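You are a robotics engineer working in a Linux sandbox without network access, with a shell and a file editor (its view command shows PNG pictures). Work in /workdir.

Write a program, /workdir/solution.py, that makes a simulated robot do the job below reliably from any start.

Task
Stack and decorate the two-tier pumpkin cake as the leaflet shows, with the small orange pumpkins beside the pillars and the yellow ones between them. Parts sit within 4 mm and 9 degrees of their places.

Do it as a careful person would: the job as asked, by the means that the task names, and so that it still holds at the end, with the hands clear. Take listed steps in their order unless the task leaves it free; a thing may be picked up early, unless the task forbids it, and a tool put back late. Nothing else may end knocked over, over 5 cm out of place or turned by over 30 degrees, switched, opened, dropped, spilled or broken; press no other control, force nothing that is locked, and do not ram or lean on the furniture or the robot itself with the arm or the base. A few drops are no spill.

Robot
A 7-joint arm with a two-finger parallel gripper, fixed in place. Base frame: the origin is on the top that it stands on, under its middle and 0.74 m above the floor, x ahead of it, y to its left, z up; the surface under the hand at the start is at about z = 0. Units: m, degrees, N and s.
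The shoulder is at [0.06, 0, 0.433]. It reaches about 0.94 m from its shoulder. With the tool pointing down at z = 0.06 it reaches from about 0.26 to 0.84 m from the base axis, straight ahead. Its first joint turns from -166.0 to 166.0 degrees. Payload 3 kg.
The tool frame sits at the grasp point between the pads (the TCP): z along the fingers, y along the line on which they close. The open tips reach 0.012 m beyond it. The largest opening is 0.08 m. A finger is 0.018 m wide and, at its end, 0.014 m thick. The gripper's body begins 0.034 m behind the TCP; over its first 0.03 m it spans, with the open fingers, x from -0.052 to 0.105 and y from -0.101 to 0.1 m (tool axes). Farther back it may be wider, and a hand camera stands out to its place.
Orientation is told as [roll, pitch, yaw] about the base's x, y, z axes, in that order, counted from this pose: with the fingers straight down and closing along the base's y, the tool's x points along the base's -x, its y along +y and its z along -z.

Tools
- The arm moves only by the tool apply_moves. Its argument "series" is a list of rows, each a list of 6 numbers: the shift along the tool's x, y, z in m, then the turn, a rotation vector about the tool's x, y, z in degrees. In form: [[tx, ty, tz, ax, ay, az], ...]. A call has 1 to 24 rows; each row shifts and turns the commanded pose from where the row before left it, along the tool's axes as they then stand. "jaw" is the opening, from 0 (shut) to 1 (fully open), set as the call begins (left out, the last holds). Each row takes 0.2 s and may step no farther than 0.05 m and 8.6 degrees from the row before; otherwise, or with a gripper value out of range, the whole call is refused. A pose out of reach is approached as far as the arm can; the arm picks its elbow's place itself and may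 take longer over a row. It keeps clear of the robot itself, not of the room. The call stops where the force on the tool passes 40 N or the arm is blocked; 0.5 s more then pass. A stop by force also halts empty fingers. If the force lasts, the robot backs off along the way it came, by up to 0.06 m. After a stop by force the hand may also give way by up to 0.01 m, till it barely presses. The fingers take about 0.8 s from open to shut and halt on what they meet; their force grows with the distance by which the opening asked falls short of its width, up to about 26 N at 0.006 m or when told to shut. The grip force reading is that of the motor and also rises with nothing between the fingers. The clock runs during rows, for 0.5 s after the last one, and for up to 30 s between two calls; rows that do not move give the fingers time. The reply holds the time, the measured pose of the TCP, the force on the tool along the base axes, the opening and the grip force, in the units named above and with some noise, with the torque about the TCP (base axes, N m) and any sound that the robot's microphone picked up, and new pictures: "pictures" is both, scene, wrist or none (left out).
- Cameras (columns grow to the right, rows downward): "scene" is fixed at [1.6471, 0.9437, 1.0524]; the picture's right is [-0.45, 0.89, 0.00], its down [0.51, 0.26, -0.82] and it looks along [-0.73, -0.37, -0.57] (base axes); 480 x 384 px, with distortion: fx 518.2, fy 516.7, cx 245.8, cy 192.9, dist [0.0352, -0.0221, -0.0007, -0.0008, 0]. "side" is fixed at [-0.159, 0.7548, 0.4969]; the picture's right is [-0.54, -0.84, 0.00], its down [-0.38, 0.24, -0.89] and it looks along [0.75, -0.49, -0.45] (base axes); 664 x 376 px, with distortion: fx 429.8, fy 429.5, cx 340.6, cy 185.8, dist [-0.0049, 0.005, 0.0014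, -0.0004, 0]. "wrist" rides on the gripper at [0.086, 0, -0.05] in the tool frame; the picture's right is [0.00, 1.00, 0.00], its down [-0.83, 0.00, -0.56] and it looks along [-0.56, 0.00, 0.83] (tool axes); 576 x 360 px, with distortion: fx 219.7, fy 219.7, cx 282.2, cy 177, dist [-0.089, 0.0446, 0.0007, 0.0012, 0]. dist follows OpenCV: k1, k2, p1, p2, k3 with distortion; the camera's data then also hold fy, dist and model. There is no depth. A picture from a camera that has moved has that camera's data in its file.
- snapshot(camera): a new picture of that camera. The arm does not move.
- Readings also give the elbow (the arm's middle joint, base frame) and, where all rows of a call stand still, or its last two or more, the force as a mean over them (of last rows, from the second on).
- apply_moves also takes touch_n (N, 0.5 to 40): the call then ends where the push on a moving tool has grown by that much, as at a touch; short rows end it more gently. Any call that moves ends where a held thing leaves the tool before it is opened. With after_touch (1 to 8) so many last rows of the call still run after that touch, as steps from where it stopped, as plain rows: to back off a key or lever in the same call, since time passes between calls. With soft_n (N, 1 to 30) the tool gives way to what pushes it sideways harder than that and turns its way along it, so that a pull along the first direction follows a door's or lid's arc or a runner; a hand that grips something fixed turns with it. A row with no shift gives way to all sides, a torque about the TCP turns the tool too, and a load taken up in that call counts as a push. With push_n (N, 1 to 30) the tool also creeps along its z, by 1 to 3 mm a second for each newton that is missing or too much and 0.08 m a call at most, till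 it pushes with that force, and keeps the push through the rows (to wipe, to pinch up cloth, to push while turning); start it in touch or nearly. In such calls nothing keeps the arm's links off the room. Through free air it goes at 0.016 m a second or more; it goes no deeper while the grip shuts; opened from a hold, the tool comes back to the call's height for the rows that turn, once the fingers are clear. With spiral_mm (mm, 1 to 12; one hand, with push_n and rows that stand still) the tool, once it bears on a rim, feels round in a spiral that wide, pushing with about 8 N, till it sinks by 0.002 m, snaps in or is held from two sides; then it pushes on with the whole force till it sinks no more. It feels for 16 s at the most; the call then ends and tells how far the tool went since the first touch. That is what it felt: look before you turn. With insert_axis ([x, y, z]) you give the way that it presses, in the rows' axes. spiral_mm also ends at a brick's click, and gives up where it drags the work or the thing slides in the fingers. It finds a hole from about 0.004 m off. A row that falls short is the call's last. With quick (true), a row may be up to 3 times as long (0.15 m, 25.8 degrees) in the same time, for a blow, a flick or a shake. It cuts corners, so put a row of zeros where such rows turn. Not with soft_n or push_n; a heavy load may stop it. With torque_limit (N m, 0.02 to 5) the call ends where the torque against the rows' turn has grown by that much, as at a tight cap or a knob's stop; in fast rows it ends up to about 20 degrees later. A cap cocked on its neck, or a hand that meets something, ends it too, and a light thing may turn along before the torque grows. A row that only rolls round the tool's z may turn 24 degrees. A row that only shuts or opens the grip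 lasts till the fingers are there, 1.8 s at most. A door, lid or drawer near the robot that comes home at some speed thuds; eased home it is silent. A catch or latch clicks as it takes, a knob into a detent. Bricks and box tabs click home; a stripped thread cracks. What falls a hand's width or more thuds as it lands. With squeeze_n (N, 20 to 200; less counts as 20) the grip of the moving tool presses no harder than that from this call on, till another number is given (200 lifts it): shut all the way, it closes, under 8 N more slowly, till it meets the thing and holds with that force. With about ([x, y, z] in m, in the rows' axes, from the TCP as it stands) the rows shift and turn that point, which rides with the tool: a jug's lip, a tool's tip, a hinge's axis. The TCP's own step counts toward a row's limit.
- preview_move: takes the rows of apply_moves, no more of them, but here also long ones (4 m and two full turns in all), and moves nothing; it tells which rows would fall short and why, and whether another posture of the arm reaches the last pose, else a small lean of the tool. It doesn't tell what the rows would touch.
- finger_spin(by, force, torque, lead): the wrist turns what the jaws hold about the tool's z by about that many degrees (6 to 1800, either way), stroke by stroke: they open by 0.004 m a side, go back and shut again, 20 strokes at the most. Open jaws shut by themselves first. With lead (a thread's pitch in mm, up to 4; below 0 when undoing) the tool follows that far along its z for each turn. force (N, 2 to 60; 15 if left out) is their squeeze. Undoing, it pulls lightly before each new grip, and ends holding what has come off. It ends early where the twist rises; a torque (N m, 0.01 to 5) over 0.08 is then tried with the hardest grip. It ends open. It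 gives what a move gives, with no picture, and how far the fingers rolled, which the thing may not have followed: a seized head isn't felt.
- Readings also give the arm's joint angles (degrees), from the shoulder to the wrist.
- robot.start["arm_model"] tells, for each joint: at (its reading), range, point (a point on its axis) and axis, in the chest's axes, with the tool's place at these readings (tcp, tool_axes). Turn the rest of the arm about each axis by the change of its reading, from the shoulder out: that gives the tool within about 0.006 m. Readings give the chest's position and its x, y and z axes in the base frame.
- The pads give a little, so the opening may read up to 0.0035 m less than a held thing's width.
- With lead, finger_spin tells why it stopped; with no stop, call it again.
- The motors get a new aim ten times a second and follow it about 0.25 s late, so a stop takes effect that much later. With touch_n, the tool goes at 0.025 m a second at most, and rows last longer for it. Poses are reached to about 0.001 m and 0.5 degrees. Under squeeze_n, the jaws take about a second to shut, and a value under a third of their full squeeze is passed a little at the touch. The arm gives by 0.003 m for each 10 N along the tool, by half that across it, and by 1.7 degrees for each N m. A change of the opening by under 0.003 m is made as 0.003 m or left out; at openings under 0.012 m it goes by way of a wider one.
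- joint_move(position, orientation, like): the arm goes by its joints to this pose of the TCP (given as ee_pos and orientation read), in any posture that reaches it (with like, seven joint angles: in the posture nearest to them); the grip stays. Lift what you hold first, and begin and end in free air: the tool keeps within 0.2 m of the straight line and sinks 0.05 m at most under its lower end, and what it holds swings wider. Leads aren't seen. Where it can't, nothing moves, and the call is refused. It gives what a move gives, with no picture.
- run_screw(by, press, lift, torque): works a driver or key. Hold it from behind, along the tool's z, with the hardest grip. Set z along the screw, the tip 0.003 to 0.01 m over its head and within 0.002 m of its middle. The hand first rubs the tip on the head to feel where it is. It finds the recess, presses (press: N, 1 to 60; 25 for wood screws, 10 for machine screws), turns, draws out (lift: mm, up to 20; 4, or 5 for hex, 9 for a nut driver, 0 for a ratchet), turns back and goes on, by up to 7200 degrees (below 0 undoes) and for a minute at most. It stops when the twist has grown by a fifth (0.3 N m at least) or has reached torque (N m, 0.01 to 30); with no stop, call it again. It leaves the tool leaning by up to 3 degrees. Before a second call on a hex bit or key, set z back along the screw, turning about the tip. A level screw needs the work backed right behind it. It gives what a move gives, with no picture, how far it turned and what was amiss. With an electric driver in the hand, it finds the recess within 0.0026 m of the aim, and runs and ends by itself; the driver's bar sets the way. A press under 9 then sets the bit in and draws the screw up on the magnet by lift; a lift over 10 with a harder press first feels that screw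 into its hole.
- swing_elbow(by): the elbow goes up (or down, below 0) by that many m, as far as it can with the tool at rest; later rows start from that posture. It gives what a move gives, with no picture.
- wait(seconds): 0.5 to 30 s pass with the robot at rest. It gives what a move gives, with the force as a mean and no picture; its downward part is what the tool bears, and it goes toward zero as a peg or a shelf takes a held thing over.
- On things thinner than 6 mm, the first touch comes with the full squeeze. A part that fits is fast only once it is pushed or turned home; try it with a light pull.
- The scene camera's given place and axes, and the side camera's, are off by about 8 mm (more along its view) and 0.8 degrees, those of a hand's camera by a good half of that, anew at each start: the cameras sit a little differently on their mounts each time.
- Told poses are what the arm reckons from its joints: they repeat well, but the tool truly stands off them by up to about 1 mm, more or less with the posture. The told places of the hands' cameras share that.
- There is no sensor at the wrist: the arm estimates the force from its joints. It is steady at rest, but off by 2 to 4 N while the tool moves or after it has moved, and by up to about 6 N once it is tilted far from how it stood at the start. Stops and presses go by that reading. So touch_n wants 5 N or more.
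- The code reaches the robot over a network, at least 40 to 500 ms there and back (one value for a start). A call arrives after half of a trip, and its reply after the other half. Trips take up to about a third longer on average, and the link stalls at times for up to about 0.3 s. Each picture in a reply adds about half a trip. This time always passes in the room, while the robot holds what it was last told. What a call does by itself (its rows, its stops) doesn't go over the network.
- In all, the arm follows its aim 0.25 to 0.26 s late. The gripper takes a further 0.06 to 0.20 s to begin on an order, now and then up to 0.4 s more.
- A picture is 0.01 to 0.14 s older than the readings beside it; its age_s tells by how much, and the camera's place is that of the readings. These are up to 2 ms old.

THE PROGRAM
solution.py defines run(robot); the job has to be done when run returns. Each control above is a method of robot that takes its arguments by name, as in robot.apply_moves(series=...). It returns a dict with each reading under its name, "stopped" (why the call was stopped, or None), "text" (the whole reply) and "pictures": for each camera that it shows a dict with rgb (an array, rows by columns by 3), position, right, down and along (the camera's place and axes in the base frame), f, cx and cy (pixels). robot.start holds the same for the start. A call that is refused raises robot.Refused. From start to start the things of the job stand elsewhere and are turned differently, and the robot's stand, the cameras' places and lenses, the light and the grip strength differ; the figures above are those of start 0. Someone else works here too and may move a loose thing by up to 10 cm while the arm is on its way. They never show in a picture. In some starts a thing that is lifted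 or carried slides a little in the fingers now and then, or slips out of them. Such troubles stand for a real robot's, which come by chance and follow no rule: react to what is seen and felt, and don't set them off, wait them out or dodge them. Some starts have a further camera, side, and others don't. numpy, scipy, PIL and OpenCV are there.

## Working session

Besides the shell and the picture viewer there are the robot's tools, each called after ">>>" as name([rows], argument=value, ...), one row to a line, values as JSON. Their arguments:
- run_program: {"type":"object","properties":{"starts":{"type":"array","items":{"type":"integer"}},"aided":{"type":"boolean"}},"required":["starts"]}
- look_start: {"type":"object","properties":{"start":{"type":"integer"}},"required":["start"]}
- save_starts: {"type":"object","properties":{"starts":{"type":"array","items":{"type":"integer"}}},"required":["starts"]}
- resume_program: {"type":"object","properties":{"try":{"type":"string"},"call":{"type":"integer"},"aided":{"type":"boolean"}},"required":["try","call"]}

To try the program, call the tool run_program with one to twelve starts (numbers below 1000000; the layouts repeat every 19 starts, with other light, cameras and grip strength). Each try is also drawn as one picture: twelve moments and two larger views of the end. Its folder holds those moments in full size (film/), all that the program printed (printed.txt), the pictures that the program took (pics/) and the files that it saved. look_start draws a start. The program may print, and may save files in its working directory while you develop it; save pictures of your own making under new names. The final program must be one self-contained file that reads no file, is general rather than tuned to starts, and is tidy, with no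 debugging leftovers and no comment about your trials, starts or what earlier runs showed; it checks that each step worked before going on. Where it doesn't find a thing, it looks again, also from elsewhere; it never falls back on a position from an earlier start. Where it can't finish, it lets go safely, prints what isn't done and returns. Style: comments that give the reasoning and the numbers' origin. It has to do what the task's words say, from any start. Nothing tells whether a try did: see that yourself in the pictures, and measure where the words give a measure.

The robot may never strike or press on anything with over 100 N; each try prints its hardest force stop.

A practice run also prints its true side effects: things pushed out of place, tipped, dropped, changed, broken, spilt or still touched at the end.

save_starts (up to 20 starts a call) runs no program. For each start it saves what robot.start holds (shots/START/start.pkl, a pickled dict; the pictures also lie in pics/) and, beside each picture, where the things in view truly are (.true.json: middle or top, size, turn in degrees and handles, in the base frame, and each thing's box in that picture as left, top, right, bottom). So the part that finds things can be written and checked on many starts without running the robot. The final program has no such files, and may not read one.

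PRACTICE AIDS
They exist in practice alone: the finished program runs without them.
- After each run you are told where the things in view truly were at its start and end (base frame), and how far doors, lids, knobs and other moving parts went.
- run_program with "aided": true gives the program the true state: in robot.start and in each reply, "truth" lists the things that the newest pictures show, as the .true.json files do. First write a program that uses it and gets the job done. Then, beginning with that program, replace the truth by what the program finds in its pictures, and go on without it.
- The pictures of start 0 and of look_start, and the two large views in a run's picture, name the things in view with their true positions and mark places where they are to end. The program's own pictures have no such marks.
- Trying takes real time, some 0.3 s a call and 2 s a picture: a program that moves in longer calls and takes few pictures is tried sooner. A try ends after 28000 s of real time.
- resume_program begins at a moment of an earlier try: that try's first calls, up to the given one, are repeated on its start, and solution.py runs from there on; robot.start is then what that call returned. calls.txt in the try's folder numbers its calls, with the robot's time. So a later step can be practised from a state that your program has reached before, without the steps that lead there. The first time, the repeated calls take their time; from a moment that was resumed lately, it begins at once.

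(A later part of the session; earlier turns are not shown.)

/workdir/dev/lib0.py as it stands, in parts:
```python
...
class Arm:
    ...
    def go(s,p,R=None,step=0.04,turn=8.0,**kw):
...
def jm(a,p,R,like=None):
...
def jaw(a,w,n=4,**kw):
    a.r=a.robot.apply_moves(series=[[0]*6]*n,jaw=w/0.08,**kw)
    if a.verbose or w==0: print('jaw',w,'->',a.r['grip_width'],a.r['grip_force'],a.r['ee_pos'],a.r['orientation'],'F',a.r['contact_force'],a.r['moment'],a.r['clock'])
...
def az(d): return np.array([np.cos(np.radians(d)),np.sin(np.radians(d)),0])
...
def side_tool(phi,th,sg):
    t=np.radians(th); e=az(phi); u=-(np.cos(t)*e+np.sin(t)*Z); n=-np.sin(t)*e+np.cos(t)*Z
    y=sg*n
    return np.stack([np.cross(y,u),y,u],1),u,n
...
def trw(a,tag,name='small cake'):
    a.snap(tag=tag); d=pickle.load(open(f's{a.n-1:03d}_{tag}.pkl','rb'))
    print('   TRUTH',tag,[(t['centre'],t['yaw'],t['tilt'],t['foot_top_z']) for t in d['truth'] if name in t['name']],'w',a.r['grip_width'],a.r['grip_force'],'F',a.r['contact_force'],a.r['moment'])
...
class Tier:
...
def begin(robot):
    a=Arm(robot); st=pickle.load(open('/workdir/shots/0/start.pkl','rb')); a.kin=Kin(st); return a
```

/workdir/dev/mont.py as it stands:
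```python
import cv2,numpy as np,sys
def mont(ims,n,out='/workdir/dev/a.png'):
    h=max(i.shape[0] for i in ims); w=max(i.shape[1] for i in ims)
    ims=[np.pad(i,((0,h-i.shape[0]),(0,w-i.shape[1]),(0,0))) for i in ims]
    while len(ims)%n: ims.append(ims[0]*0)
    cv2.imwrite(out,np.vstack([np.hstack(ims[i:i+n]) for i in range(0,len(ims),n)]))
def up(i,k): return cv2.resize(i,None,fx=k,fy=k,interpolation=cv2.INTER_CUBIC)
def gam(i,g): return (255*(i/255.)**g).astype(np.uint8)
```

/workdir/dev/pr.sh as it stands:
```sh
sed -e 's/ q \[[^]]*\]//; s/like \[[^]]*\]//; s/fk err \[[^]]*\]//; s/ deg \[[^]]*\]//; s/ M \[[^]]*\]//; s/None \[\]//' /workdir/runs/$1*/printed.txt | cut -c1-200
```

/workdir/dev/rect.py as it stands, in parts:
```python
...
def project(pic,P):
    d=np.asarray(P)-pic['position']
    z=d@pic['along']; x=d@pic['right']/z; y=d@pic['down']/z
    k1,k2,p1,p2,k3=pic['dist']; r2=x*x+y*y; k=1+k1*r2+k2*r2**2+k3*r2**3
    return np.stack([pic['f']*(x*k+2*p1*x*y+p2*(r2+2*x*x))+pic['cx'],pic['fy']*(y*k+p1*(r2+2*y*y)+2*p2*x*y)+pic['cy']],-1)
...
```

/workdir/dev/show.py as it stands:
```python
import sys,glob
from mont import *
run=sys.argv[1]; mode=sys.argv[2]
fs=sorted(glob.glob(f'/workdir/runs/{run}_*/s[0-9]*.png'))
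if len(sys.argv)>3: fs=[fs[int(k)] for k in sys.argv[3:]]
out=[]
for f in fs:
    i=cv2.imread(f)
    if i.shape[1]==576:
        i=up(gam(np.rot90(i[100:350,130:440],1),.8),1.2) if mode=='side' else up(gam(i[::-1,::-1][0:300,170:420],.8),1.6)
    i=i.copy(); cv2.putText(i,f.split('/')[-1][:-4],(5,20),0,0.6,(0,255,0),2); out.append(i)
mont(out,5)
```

View /workdir/dev/a.png

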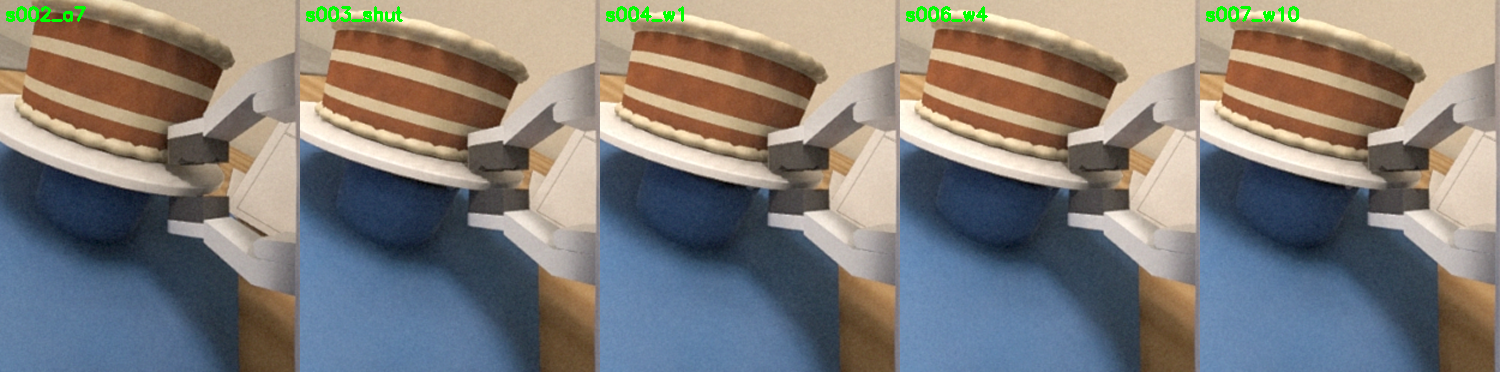

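```bash
cd /workdir/dev; cat > sq.py <<'E'
from rect import *; import sys
from scipy.spatial.transform import Rotation as Rot
from scipy.ndimage import map_coordinates, gaussian_filter1d
run=int(sys.argv[1]); phi=np.radians(float(sys.argv[2]))
for f in sorted(glob.glob(f'/workdir/runs/{run:03d}_*/s[0-9]*.pkl')):
    p=pickle.load(open(f,'rb')); t=[t for t in p['truth'] if 'small cake' in t['name']]
    if not t or p['rgb'].shape[1]!=576: continue
    t=t[0]; e=np.array([np.cos(phi),np.sin(phi),0]); Rm=Rot.from_rotvec(np.cross(e,[0,0,1])*np.radians(t['tilt'])).as_matrix()
    c=(p['position']-t['centre'])@Rm; a0=np.arctan2(c[1],c[0])
    a=a0+np.linspace(-.25,.25,15); z=np.arange(-0.02,0.05,0.0001)
    P=t['centre']+np.stack(np.broadcast_arrays(0.045*np.cos(a)[:,None],0.045*np.sin(a)[:,None],z[None]),-1)@Rm.T
    uv=project(p,P); im=p['rgb'].astype(float); g=im[...,2]/(im[...,0]+5)
    v=map_coordinates(g,[uv[...,1],uv[...,0]],order=1).mean(0); m=v<0.5
    ed=z[1:][m[1:]!=m[:-1]]*1e3
    print(f.split('/')[-1],p['w'],np.round(ed,1),np.round(ed[5]-ed[0],1) if len(ed)>5 else '')
E
python3 sq.py 18 151; python3 sq.py 19 151; python3 sq.py 8 145; tail -30 ../runs/018_start0/calls.txt | tr '\n' ';'
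```

```text
s000_pre.pkl 0.0126 [-9.6 -3.4  1.4 12.6 17.4 25.8] 35.4
s001_s0.pkl 0.0126 [-11.   -4.8  -0.   11.3  16.1  24.5] 35.5
s002_s11.pkl 0.0126 [-10.6  -4.3   0.5  11.8  16.6  25.1] 35.7
s003_a3.5.pkl 0.0126 [-9.7 -3.5  1.3 12.5 17.2 25.6] 35.3
s004_a7.pkl 0.0126 [-9.8 -3.7  1.1 12.2 16.9 25.3] 35.1
s005_shut.pkl 0.0079 [-9.8 -4.4 -0.1  9.8 14.1 21.6] 31.4
s006_a12.pkl 0.0061 [-10.7  -6.2  -2.6   5.8   9.5  15.9] 26.6
s007_a17.pkl 0.004 [-10.2  -6.2  -2.9   4.6   7.9  13.6] 23.8
s008_a24.pkl 0.0018 [-9.3 -6.1 -3.3  2.8  5.6 10.3] 19.6
s009_lift.pkl 0.0022 [-9.7 -6.5 -3.7  2.5  5.3 10.2] 19.9
s010_level.pkl 0.0022 [-8.8 -5.6 -2.8  3.5  6.2 11.2] 20.0
s011_later.pkl 0.0022 [-8.8 -5.7 -2.8  3.4  6.1 11.1] 19.9
s000_pre.pkl 0.0126 [-10.2  -3.9   0.9  12.1  16.9  25.4] 35.6
s001_s11.pkl 0.0126 [-10.6  -4.4   0.4  11.6  16.4  24.9] 35.5
s002_a7.pkl 0.0126 [-14.8 -14.6  -9.4  -3.3   1.5  12.7  17.4  25.8] 27.5
s003_shut.pkl 0.0072 [-11.3  -5.8  -1.5   8.6  13.   20.6] 31.9
s004_w1.pkl 0.0072 [-11.6  -6.1  -1.8   8.2  12.5  20.1] 31.7
s005_w2.pkl 0.0072 [-11.6  -6.1  -1.8   8.1  12.5  20. ] 31.6
s006_w4.pkl 0.0072 [-11.2  -5.8  -1.4   8.5  12.9  20.4] 31.6
s007_w10.pkl 0.0068 [-10.   -4.6  -0.2   9.7  14.   21.5] 31.5
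s000_pre.pkl 0.0155 [-10.2  -4.    0.8  12.1  16.9  25.3] 35.5
s001_in.pkl 0.0155 [-10.9  -4.7   0.1  11.3  16.2  24.6] 35.5
s002_pinch.pkl 0.0079 [-12.8  -6.9  -2.3   8.6  13.3  21.5] 34.3
s003_a5.pkl 0.0 [-10.9  -4.7   0.1  11.3  16.1  24.6] 35.5
s004_a10.pkl 0.0 [-9.8 -3.5  1.3 12.7 17.6 26.1] 35.9
s005_a15.pkl 0.0 [-9.2 -3.   1.9 13.2 18.1 26.7] 35.9
s006_a20.pkl 0.0 [-8.2 -2.   2.9 14.2 19.1 27.6] 35.8
s007_a24.pkl 0.0 [-7.7 -1.5  3.4 14.7 19.6 28.1] 35.8
s008_lift.pkl 0.0 [-6.3 -0.1  4.8 16.2 21.1 29.6] 35.9
s009_level.pkl 0.0 [-3.5  2.8  7.7 19.2 24.1 32.7] 36.2
148 165.8 s apply_moves;149 166.0 s snapshot;150 168.0 s apply_moves;151 169.7 s apply_moves;152 174.3 s joint_move;153 176.7 s apply_moves;154 176.9 s snapshot;155 178.9 s apply_moves;156 179.1 s snapshot;157 181.1 s apply_moves;158 181.3 s snapshot;159 183.1 s apply_moves;160 183.3 s snapshot;161 185.1 s apply_moves;162 185.2 s snapshot;163 187.0 s apply_moves;164 187.2 s snapshot;165 188.8 s apply_moves;166 189.0 s snapshot;167 190.8 s apply_moves;168 191.0 s snapshot;169 193.0 s apply_moves;170 193.1 s snapshot;171 195.8 s apply_moves;172 196.0 s snapshot;173 198.8 s apply_moves;174 200.4 s wait;175 200.6 s snapshot;176 221.4 s wait;177 221.6 s snapshot;
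```

```bash
cd /workdir; cat dev/lib0.py > solution.py; cat >> solution.py <<'E'
def run(robot):
    a=begin(robot); t=Tier(a); pose=t.pose
    trw(a,'held')
    jaw(a,0.012); trw(a,'open')
    a.r=robot.wait(seconds=5); trw(a,'open')
E
```

```text
(no output)
```

>>> resume_program(try="019_start0", call=170, aided=true)

```text
start 0: the program ran to its end; ended at 216 s after 5 calls; force stops 0; side effects: none; picture: runs/020_start0/film.png
truly, at the start (base frame, m): cake pillar middle [0.684, 0.355, 0.07], turned -177.0 degrees; cake pillar middle [0.749, 0.358, 0.07], turned -177.0 degrees; cake pillar middle [0.814, 0.362, 0.07], turned -177.0 degrees; small sugar pumpkin middle [0.262, 0.37, 0.036], turned -178.0 degrees; small sugar pumpkin middle [0.198, 0.368, 0.036], turned -178.0 degrees; small sugar pumpkin middle [0.2, 0.303, 0.036], turned -178.0 degrees; small sugar pumpkin middle [0.265, 0.305, 0.036], turned -178.0 degrees; small sugar pumpkin middle [0.133, 0.365, 0.036], turned -178.0 degrees; small sugar pumpkin middle [0.135, 0.3, 0.036], turned -178.0 degrees; small cake tier middle [0.757, 0.209, 0.073], turned -177.0 degrees; large sugar pumpkin middle [0.244, 0.21, 0.041], turned -178.0 degrees; cinnamon stick middle [0.159, 0.206, 0.032], turned -178.0 degrees; cake leaflet middle [0.465, -0.025, 0.133], turned 180.0 degrees; large cake tier middle [0.465, 0.255, 0.039], turned -180.0 degrees
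truly, at the end (base frame, m): cake pillar middle [0.504, 0.278, 0.07], turned -177.0 degrees; cake pillar middle [0.466, 0.21, 0.07], turned -172.0 degrees; cake pillar middle [0.427, 0.278, 0.07], turned -168.0 degrees; small sugar pumpkin middle [0.262, 0.37, 0.036], turned -178.0 degrees; small sugar pumpkin middle [0.198, 0.368, 0.036], turned -178.0 degrees; small sugar pumpkin middle [0.2, 0.303, 0.036], turned -178.0 degrees; small sugar pumpkin middle [0.265, 0.305, 0.036], turned -178.0 degrees; small sugar pumpkin middle [0.133, 0.365, 0.036], turned -178.0 degrees; small sugar pumpkin middle [0.135, 0.3, 0.036], turned -178.0 degrees; small cake tier middle [0.772, 0.201, 0.076], turned -176.0 degrees; large sugar pumpkin middle [0.244, 0.21, 0.041], turned -178.0 degrees; cinnamon stick middle [0.159, 0.206, 0.032], turned -178.0 degrees; tier board middle [0.755, 0.243, 0.026], turned -177.0 degrees; large cake tier middle [0.465, 0.255, 0.039], turned -180.0 degrees; cake leaflet middle [0.465, -0.025, 0.133], turned 180.0 degrees
   TRUTH held [([0.772, 0.2, 0.076], -176.0, 8, [0.03, 0.123])] w 0.0068 25.8 F [0.9, -2.8, 2.2] [0.04, -0.3, 0.01]
   TRUTH open [([0.772, 0.201, 0.076], -176.0, 9, [0.028, 0.123])] w 0.0119 0.1 F [0.5, -2.7, -1.1] [0.15, -0.03, 0.06]
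   TRUTH open [([0.772, 0.201, 0.076], -176.0, 9, [0.028, 0.123])] w 0.0119 0.1 F [0.5, -2.7, -1.1] [0.15, -0.04, 0.06]
```

```bash
cd /workdir/dev; python3 sq.py 20 151
```

```text
s000_held.pkl 0.0068 [-10.1  -4.7  -0.3   9.6  13.9  21.5] 31.6
s001_open.pkl 0.0119 [-10.4  -4.3   0.4  11.4  16.2  24.5] 34.9
s002_open.pkl 0.0119 [-15.8 -15.6 -10.3  -4.2   0.5  11.5  16.2  24.6] 27.3
```

```bash
cd /workdir; cat dev/lib0.py > solution.py; cat >> solution.py <<'E'
def run(robot):
    a=begin(robot); t=Tier(a); pose=t.pose
    trw(a,'held')
    jaw(a,0.012); trw(a,'open')
    a.r=robot.wait(seconds=5); trw(a,'open')
E
sed -i 's/ed=z\[1:\]\[m\[1:\]!=m\[:-1\]\]\*1e3/ed=z[1:][m[1:]!=m[:-1]]*1e3; ed=ed[ed>-13.5]/' dev/sq.py
```

```text
(no output)
```

>>> resume_program(try="018_start0", call=165, aided=true)

```text
start 0: the program ran to its end; ended at 197 s after 5 calls; force stops 1, the hardest at 40 N; side effects: cake upper broken; cake bottom is still touched; picture: runs/021_start0/film.png
truly, at the start (base frame, m): cake pillar middle [0.684, 0.355, 0.07], turned -177.0 degrees; cake pillar middle [0.749, 0.358, 0.07], turned -177.0 degrees; cake pillar middle [0.814, 0.362, 0.07], turned -177.0 degrees; small sugar pumpkin middle [0.262, 0.37, 0.036], turned -178.0 degrees; small sugar pumpkin middle [0.198, 0.368, 0.036], turned -178.0 degrees; small sugar pumpkin middle [0.2, 0.303, 0.036], turned -178.0 degrees; small sugar pumpkin middle [0.265, 0.305, 0.036], turned -178.0 degrees; small sugar pumpkin middle [0.133, 0.365, 0.036], turned -178.0 degrees; small sugar pumpkin middle [0.135, 0.3, 0.036], turned -178.0 degrees; small cake tier middle [0.757, 0.209, 0.073], turned -177.0 degrees; large sugar pumpkin middle [0.244, 0.21, 0.041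], turned -178.0 degrees; cinnamon stick middle [0.159, 0.206, 0.032], turned -178.0 degrees; cake leaflet middle [0.465, -0.025, 0.133], turned 180.0 degrees; large cake tier middle [0.465, 0.255, 0.039], turned -180.0 degrees
truly, at the end (base frame, m): cake pillar middle [0.504, 0.278, 0.07], turned -177.0 degrees; cake pillar middle [0.465, 0.21, 0.07], turned -175.0 degrees; cake pillar middle [0.426, 0.278, 0.07], turned -173.0 degrees; small sugar pumpkin middle [0.262, 0.37, 0.036], turned -178.0 degrees; small sugar pumpkin middle [0.198, 0.368, 0.036], turned -178.0 degrees; small sugar pumpkin middle [0.2, 0.303, 0.036], turned -178.0 degrees; small sugar pumpkin middle [0.265, 0.305, 0.036], turned -178.0 degrees; small sugar pumpkin middle [0.133, 0.365, 0.036], turned -178.0 degrees; small sugar pumpkin middle [0.135, 0.3, 0.036], turned -178.0 degrees; small cake tier middle [0.772, 0.198, 0.076], turned -178.0 degrees; large sugar pumpkin middle [0.244, 0.21, 0.041], turned -178.0 degrees; cinnamon stick middle [0.159, 0.206, 0.032], turned -178.0 degrees; tier board middle [0.756, 0.243, 0.026], turned -177.0 degrees; large cake tier middle [0.465, 0.255, 0.039], turned -180.0 degrees; cake leaflet middle [0.465, -0.025, 0.133], turned 180.0 degrees
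   TRUTH held [([0.771, 0.2, 0.078], -177.0, 10, [0.028, 0.127])] w 0.0061 26.1 F [4.7, -4.5, -0.1] [-0.05, -0.27, -0.09]
   TRUTH open [([0.772, 0.198, 0.076], -178.0, 9, [0.029, 0.123])] w 0.0122 0.0 F [2.5, -3.6, -1.4] [0.19, -0.01, -0.03]
   TRUTH open [([0.772, 0.198, 0.076], -178.0, 9, [0.029, 0.123])] w 0.0122 0.1 F [2.7, -3.5, -1.5] [0.19, -0.03, -0.06]
```

>>> resume_program(try="018_start0", call=167, aided=true)

```text
start 0: the program ran to its end; ended at 199 s after 5 calls; force stops 0; side effects: cake upper broken; cake upper is still touched; picture: runs/022_start0/film.png
truly, at the start (base frame, m): cake pillar middle [0.684, 0.355, 0.07], turned -177.0 degrees; cake pillar middle [0.749, 0.358, 0.07], turned -177.0 degrees; cake pillar middle [0.814, 0.362, 0.07], turned -177.0 degrees; small sugar pumpkin middle [0.262, 0.37, 0.036], turned -178.0 degrees; small sugar pumpkin middle [0.198, 0.368, 0.036], turned -178.0 degrees; small sugar pumpkin middle [0.2, 0.303, 0.036], turned -178.0 degrees; small sugar pumpkin middle [0.265, 0.305, 0.036], turned -178.0 degrees; small sugar pumpkin middle [0.133, 0.365, 0.036], turned -178.0 degrees; small sugar pumpkin middle [0.135, 0.3, 0.036], turned -178.0 degrees; small cake tier middle [0.757, 0.209, 0.073], turned -177.0 degrees; large sugar pumpkin middle [0.244, 0.21, 0.041], turned -178.0 degrees; cinnamon stick middle [0.159, 0.206, 0.032], turned -178.0 degrees; cake leaflet middle [0.465, -0.025, 0.133], turned 180.0 degrees; large cake tier middle [0.465, 0.255, 0.039], turned -180.0 degrees
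truly, at the end (base frame, m): cake pillar middle [0.504, 0.278, 0.07], turned -177.0 degrees; cake pillar middle [0.465, 0.21, 0.07], turned -175.0 degrees; cake pillar middle [0.426, 0.278, 0.07], turned -173.0 degrees; small sugar pumpkin middle [0.262, 0.37, 0.036], turned -178.0 degrees; small sugar pumpkin middle [0.198, 0.368, 0.036], turned -178.0 degrees; small sugar pumpkin middle [0.2, 0.303, 0.036], turned -178.0 degrees; small sugar pumpkin middle [0.265, 0.305, 0.036], turned -178.0 degrees; small sugar pumpkin middle [0.133, 0.365, 0.036], turned -178.0 degrees; small sugar pumpkin middle [0.135, 0.3, 0.036], turned -178.0 degrees; small cake tier middle [0.776, 0.198, 0.076], turned -177.0 degrees; large sugar pumpkin middle [0.244, 0.21, 0.041], turned -178.0 degrees; cinnamon stick middle [0.159, 0.206, 0.032], turned -178.0 degrees; tier board middle [0.756, 0.243, 0.026], turned -177.0 degrees; large cake tier middle [0.465, 0.255, 0.039], turned -180.0 degrees; cake leaflet middle [0.465, -0.025, 0.133], turned 180.0 degrees
   TRUTH held [([0.771, 0.2, 0.079], -177.0, 14, [0.023, 0.134])] w 0.004 26.1 F [2.3, -5.7, 0.0] [0.0, -0.37, -0.08]
   TRUTH open [([0.776, 0.198, 0.076], -177.0, 12, [0.025, 0.127])] w 0.0122 0.3 F [0.3, -4.4, -1.1] [0.33, -0.12, 0.12]
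   TRUTH open [([0.776, 0.198, 0.076], -177.0, 12, [0.025, 0.127])] w 0.0122 0.2 F [0.6, -4.5, -1.2] [0.33, -0.13, 0.12]
```

```bash
cd /workdir/dev; python3 sq.py 21 151; python3 sq.py 22 151
```

```text
s000_held.pkl 0.0061 [-10.6  -6.1  -2.5   6.    9.6  16.1] 26.7
s001_open.pkl 0.0122 [-9.7 -4.1  0.3 10.6 15.  22.7] 32.4
s002_open.pkl 0.0122 [-9.7 -4.2  0.3 10.5 14.9 22.7] 32.4
s000_held.pkl 0.004 [-10.2  -6.2  -2.9   4.6   7.9  13.7] 23.9
s001_open.pkl 0.0122 [-10.   -4.9  -0.9   8.4  12.5  19.7] 29.7
s002_open.pkl 0.0122 [-10.   -5.   -1.    8.3  12.5  19.6] 29.6
```

```bash
cd /workdir; cat dev/lib0.py > solution.py; cat >> solution.py <<'E'
def run(robot):
    a=begin(robot)
    T=np.array([0.757,0.209,0]); phi=127; sg=1; e=az(phi); d=0.018
    def pose(al,th,w,d,o=0.017,drop=0):
        R,u,n=side_tool(phi,th,sg); al=np.radians(al); L=0.098-d
        rim=T+(-0.03+L*np.cos(al))*e+(0.052+L*np.sin(al)-drop)*Z
        return rim+w/2*n-(0.012-o)*u,R
    jaw(a,0.08); a.go(a.p+0.1*Z)
    th=29
    p,R=pose(0,th,0.08,-0.02,drop=0.002)
    jm(a,p+0.15*Z,R,like=np.array([31,50,0,88,-86,56,-129.]))
    a.go(p+0.02*Z,R,step=0.02); a.go(p,R,step=0.004)
    a.go(*pose(0,th,0.08,d,drop=0.002),step=0.005); trw(a,'in')
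    for al,th in ((5,21),(10,16),(15,16)):
        a.go(*pose(al,th,0.08,d),step=0.002,turn=1); trw(a,f'a{al}')
    for w in (0.07,0.06,0.055,0.052):
        a.go(*pose(15,16,w,d),step=0.002,turn=1); jaw(a,w,1); trw(a,f'w{w}')
    jaw(a,0.049,2); trw(a,'w49')
    p,R=a.cmd
    a.go(p+0.02*Z,R,step=0.004); trw(a,'lift')
    a.go(p+0.1*Z,side_tool(phi,0,sg)[0],step=0.006,turn=2); a.r=robot.wait(seconds=1); trw(a,'level')
    a.r=robot.wait(seconds=20); trw(a,'later')
E
```

```text
(no output)
```

>>> resume_program(try="006_start0", call=149, aided=true)

```text
start 0: the program ran to its end; ended at 229 s after 34 calls; force stops 1, the hardest at 40 N; side effects: none; picture: runs/023_start0/film.png
truly, at the start (base frame, m): cake pillar middle [0.684, 0.355, 0.07], turned -177.0 degrees; cake pillar middle [0.749, 0.358, 0.07], turned -177.0 degrees; cake pillar middle [0.814, 0.362, 0.07], turned -177.0 degrees; small sugar pumpkin middle [0.262, 0.37, 0.036], turned -178.0 degrees; small sugar pumpkin middle [0.198, 0.368, 0.036], turned -178.0 degrees; small sugar pumpkin middle [0.2, 0.303, 0.036], turned -178.0 degrees; small sugar pumpkin middle [0.265, 0.305, 0.036], turned -178.0 degrees; small sugar pumpkin middle [0.133, 0.365, 0.036], turned -178.0 degrees; small sugar pumpkin middle [0.135, 0.3, 0.036], turned -178.0 degrees; small cake tier middle [0.757, 0.209, 0.073], turned -177.0 degrees; large sugar pumpkin middle [0.244, 0.21, 0.041], turned -178.0 degrees; cinnamon stick middle [0.159, 0.206, 0.032], turned -178.0 degrees; cake leaflet middle [0.465, -0.025, 0.133], turned 180.0 degrees; large cake tier middle [0.465, 0.255, 0.039], turned -180.0 degrees
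truly, at the end (base frame, m): cake pillar middle [0.504, 0.278, 0.07], turned -177.0 degrees; cake pillar middle [0.464, 0.21, 0.07], turned -177.0 degrees; cake pillar middle [0.426, 0.277, 0.07], turned -175.0 degrees; small sugar pumpkin middle [0.262, 0.37, 0.036], turned -178.0 degrees; small sugar pumpkin middle [0.198, 0.368, 0.036], turned -178.0 degrees; small sugar pumpkin middle [0.2, 0.303, 0.036], turned -178.0 degrees; small sugar pumpkin middle [0.265, 0.305, 0.036], turned -178.0 degrees; small sugar pumpkin middle [0.133, 0.365, 0.036], turned -178.0 degrees; small sugar pumpkin middle [0.135, 0.3, 0.036], turned -178.0 degrees; small cake tier middle [0.8, 0.16, 0.061], turned -176.0 degrees; large sugar pumpkin middle [0.244, 0.21, 0.041], turned -178.0 degrees; cinnamon stick middle [0.159, 0.206, 0.032], turned -178.0 degrees; tier board middle [0.756, 0.244, 0.026], turned -177.0 degrees; large cake tier middle [0.465, 0.255, 0.039], turned 180.0 degrees; cake leaflet middle [0.465, -0.025, 0.133], turned 180.0 degrees
jm [0.7183 0.2603 0.2326] err [0.7 0.  0.1] deg [ 0.2  0.1 -0.2] like [  31.   46.    3.   88.  -72.   69. -140.] q [31.6, 46.2, 2.8, 88.3, -71.8, 69.2, -139.9] fk err [-0.5 -0.3 -1. ] F [-0.2, -5.1, 0.1] t 174.4 None
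go [0.7183 0.2603 0.0826] err mm [-0.2 -0.4  4. ] deg [0.6 0.8 0.6] F [1.5, -2.5, -1.1] M [-0.01, 0.28, 0.06] w 0.0796 0.2 q [  32   64    1   78  -74   65 -133] t 178.6 stopped in row 6: the force on the tool passed its limit at 40 N (the readings are from after the stop); the commanded pose is now the measured one []
   TRUTH in [([0.757, 0.209, 0.073], -177.0, 0, [0.04, 0.106])] w 0.0796 0.1 F [0.0, -3.0, 0.2] [-0.01, 0.18, 0.08]
   TRUTH a5 [([0.759, 0.206, 0.075], -177.0, 5, [0.034, 0.116])] w 0.0799 0.5 F [1.7, -4.5, -2.4] [0.01, 0.02, -0.17]
   TRUTH a10 [([0.762, 0.203, 0.077], -177.0, 10, [0.029, 0.126])] w 0.0799 0.5 F [2.1, -5.3, -1.9] [-0.03, 0.12, 0.08]
   TRUTH a15 [([0.764, 0.201, 0.079], -176.0, 15, [0.023, 0.135])] w 0.0799 0.5 F [0.7, -5.4, -2.5] [-0.04, 0.08, 0.05]
   TRUTH w0.07 [([0.764, 0.2, 0.079], -176.0, 15, [0.023, 0.134])] w 0.0698 0.1 F [0.6, -5.8, -1.3] [0.05, -0.06, 0.06]
   TRUTH w0.06 [([0.764, 0.2, 0.079], -176.0, 15, [0.023, 0.134])] w 0.0601 0.6 F [0.6, -5.6, -0.7] [0.14, -0.02, 0.16]
   TRUTH w0.055 [([0.764, 0.199, 0.079], -176.0, 15, [0.023, 0.134])] w 0.0551 0.0 F [1.0, -5.3, -1.0] [0.12, -0.08, 0.13]
   TRUTH w0.052 [([0.765, 0.199, 0.077], -176.0, 16, [0.02, 0.135])] w 0.0511 1.9 F [1.5, -7.3, 2.4] [0.11, -0.01, 0.16]
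   TRUTH w49 [([0.765, 0.199, 0.076], -176.0, 17, [0.018, 0.135])] w 0.049 2.1 F [1.7, -5.4, 0.3] [0.18, -0.09, 0.07]
   TRUTH lift [([0.8, 0.16, 0.061], -176.0, 27, [-0.01, 0.132])] w 0.0482 0.0 F [-0.2, -4.9, -1.6] [-0.05, 0.16, 0.1]
   TRUTH level [([0.8, 0.16, 0.061], -176.0, 27, [-0.01, 0.133])] w 0.0482 0.1 F [0.8, -7.1, -2.0] [-0.25, 0.01, 0.02]
   TRUTH later [([0.8, 0.16, 0.061], -176.0, 27, [-0.01, 0.133])] w 0.0482 0.2 F [1.0, -7.0, -1.8] [-0.23, 0.03, 0.0]
```

```bash
cd /workdir; sh dev/pr.sh 023 | head -5;  cd dev; python3 sq.py 23 127; python3 show.py 023 side 0 1 3 5 6 7 8 9 10 11
```

```text
jm [0.7183 0.2603 0.2326] err [0.7 0.  0.1]   F [-0.2, -5.1, 0.1] t 174.4 None
go [0.7183 0.2603 0.0826] err mm [-0.2 -0.4  4. ] F [1.5, -2.5, -1.1] w 0.0796 0.2 t 178.6 stopped in row 6: the force on the tool passed its limit at 40 N (the readings are from after the stop); the 
   TRUTH in [([0.757, 0.209, 0.073], -177.0, 0, [0.04, 0.106])] w 0.0796 0.1 F [0.0, -3.0, 0.2] [-0.01, 0.18, 0.08]
   TRUTH a5 [([0.759, 0.206, 0.075], -177.0, 5, [0.034, 0.116])] w 0.0799 0.5 F [1.7, -4.5, -2.4] [0.01, 0.02, -0.17]
   TRUTH a10 [([0.762, 0.203, 0.077], -177.0, 10, [0.029, 0.126])] w 0.0799 0.5 F [2.1, -5.3, -1.9] [-0.03, 0.12, 0.08]
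s000_in.pkl 0.0796 [-6.9 -0.7  3.9 14.9 19.5 27.7] 34.6
s001_a5.pkl 0.0799 [-6.2  0.1  4.8 15.9 20.7 29. ] 35.2
s002_a10.pkl 0.0799 [-5.5  0.8  5.5 16.7 21.4 29.9] 35.4
s003_a15.pkl 0.0799 [-10.8 -10.5  -5.3   0.9   5.8  16.9  21.7  30. ] 27.7
s004_w0.07.pkl 0.0698 [-12.2 -11.9  -6.6  -0.4   4.4  15.6  20.4  28.8] 27.8
s005_w0.06.pkl 0.0601 [-12.  -11.6  -6.4  -0.3   4.5  15.6  20.4  28.7] 27.6
s006_w0.055.pkl 0.0551 [-12.7 -12.4  -7.1  -0.9   3.9  15.   19.9  28.3] 27.7
s007_w0.052.pkl 0.0511 [-5.2  0.6  5.1 15.6 20.2 28.2] 33.4
s008_w49.pkl 0.049 [-9.4 -9.1 -4.4  1.1  5.5 15.5 19.9 27.5] 24.9
s009_lift.pkl 0.0482 [-12.6  -6.   -1.4  10.7  15.5  24.9] 37.5
s010_level.pkl 0.0482 [-9.7 -2.9  1.3 13.5 17.8 27.7 49. ] 37.4
s011_later.pkl 0.0482 [-9.6 -3.   1.4 13.4 17.9 27.7 49.2] 37.3
```

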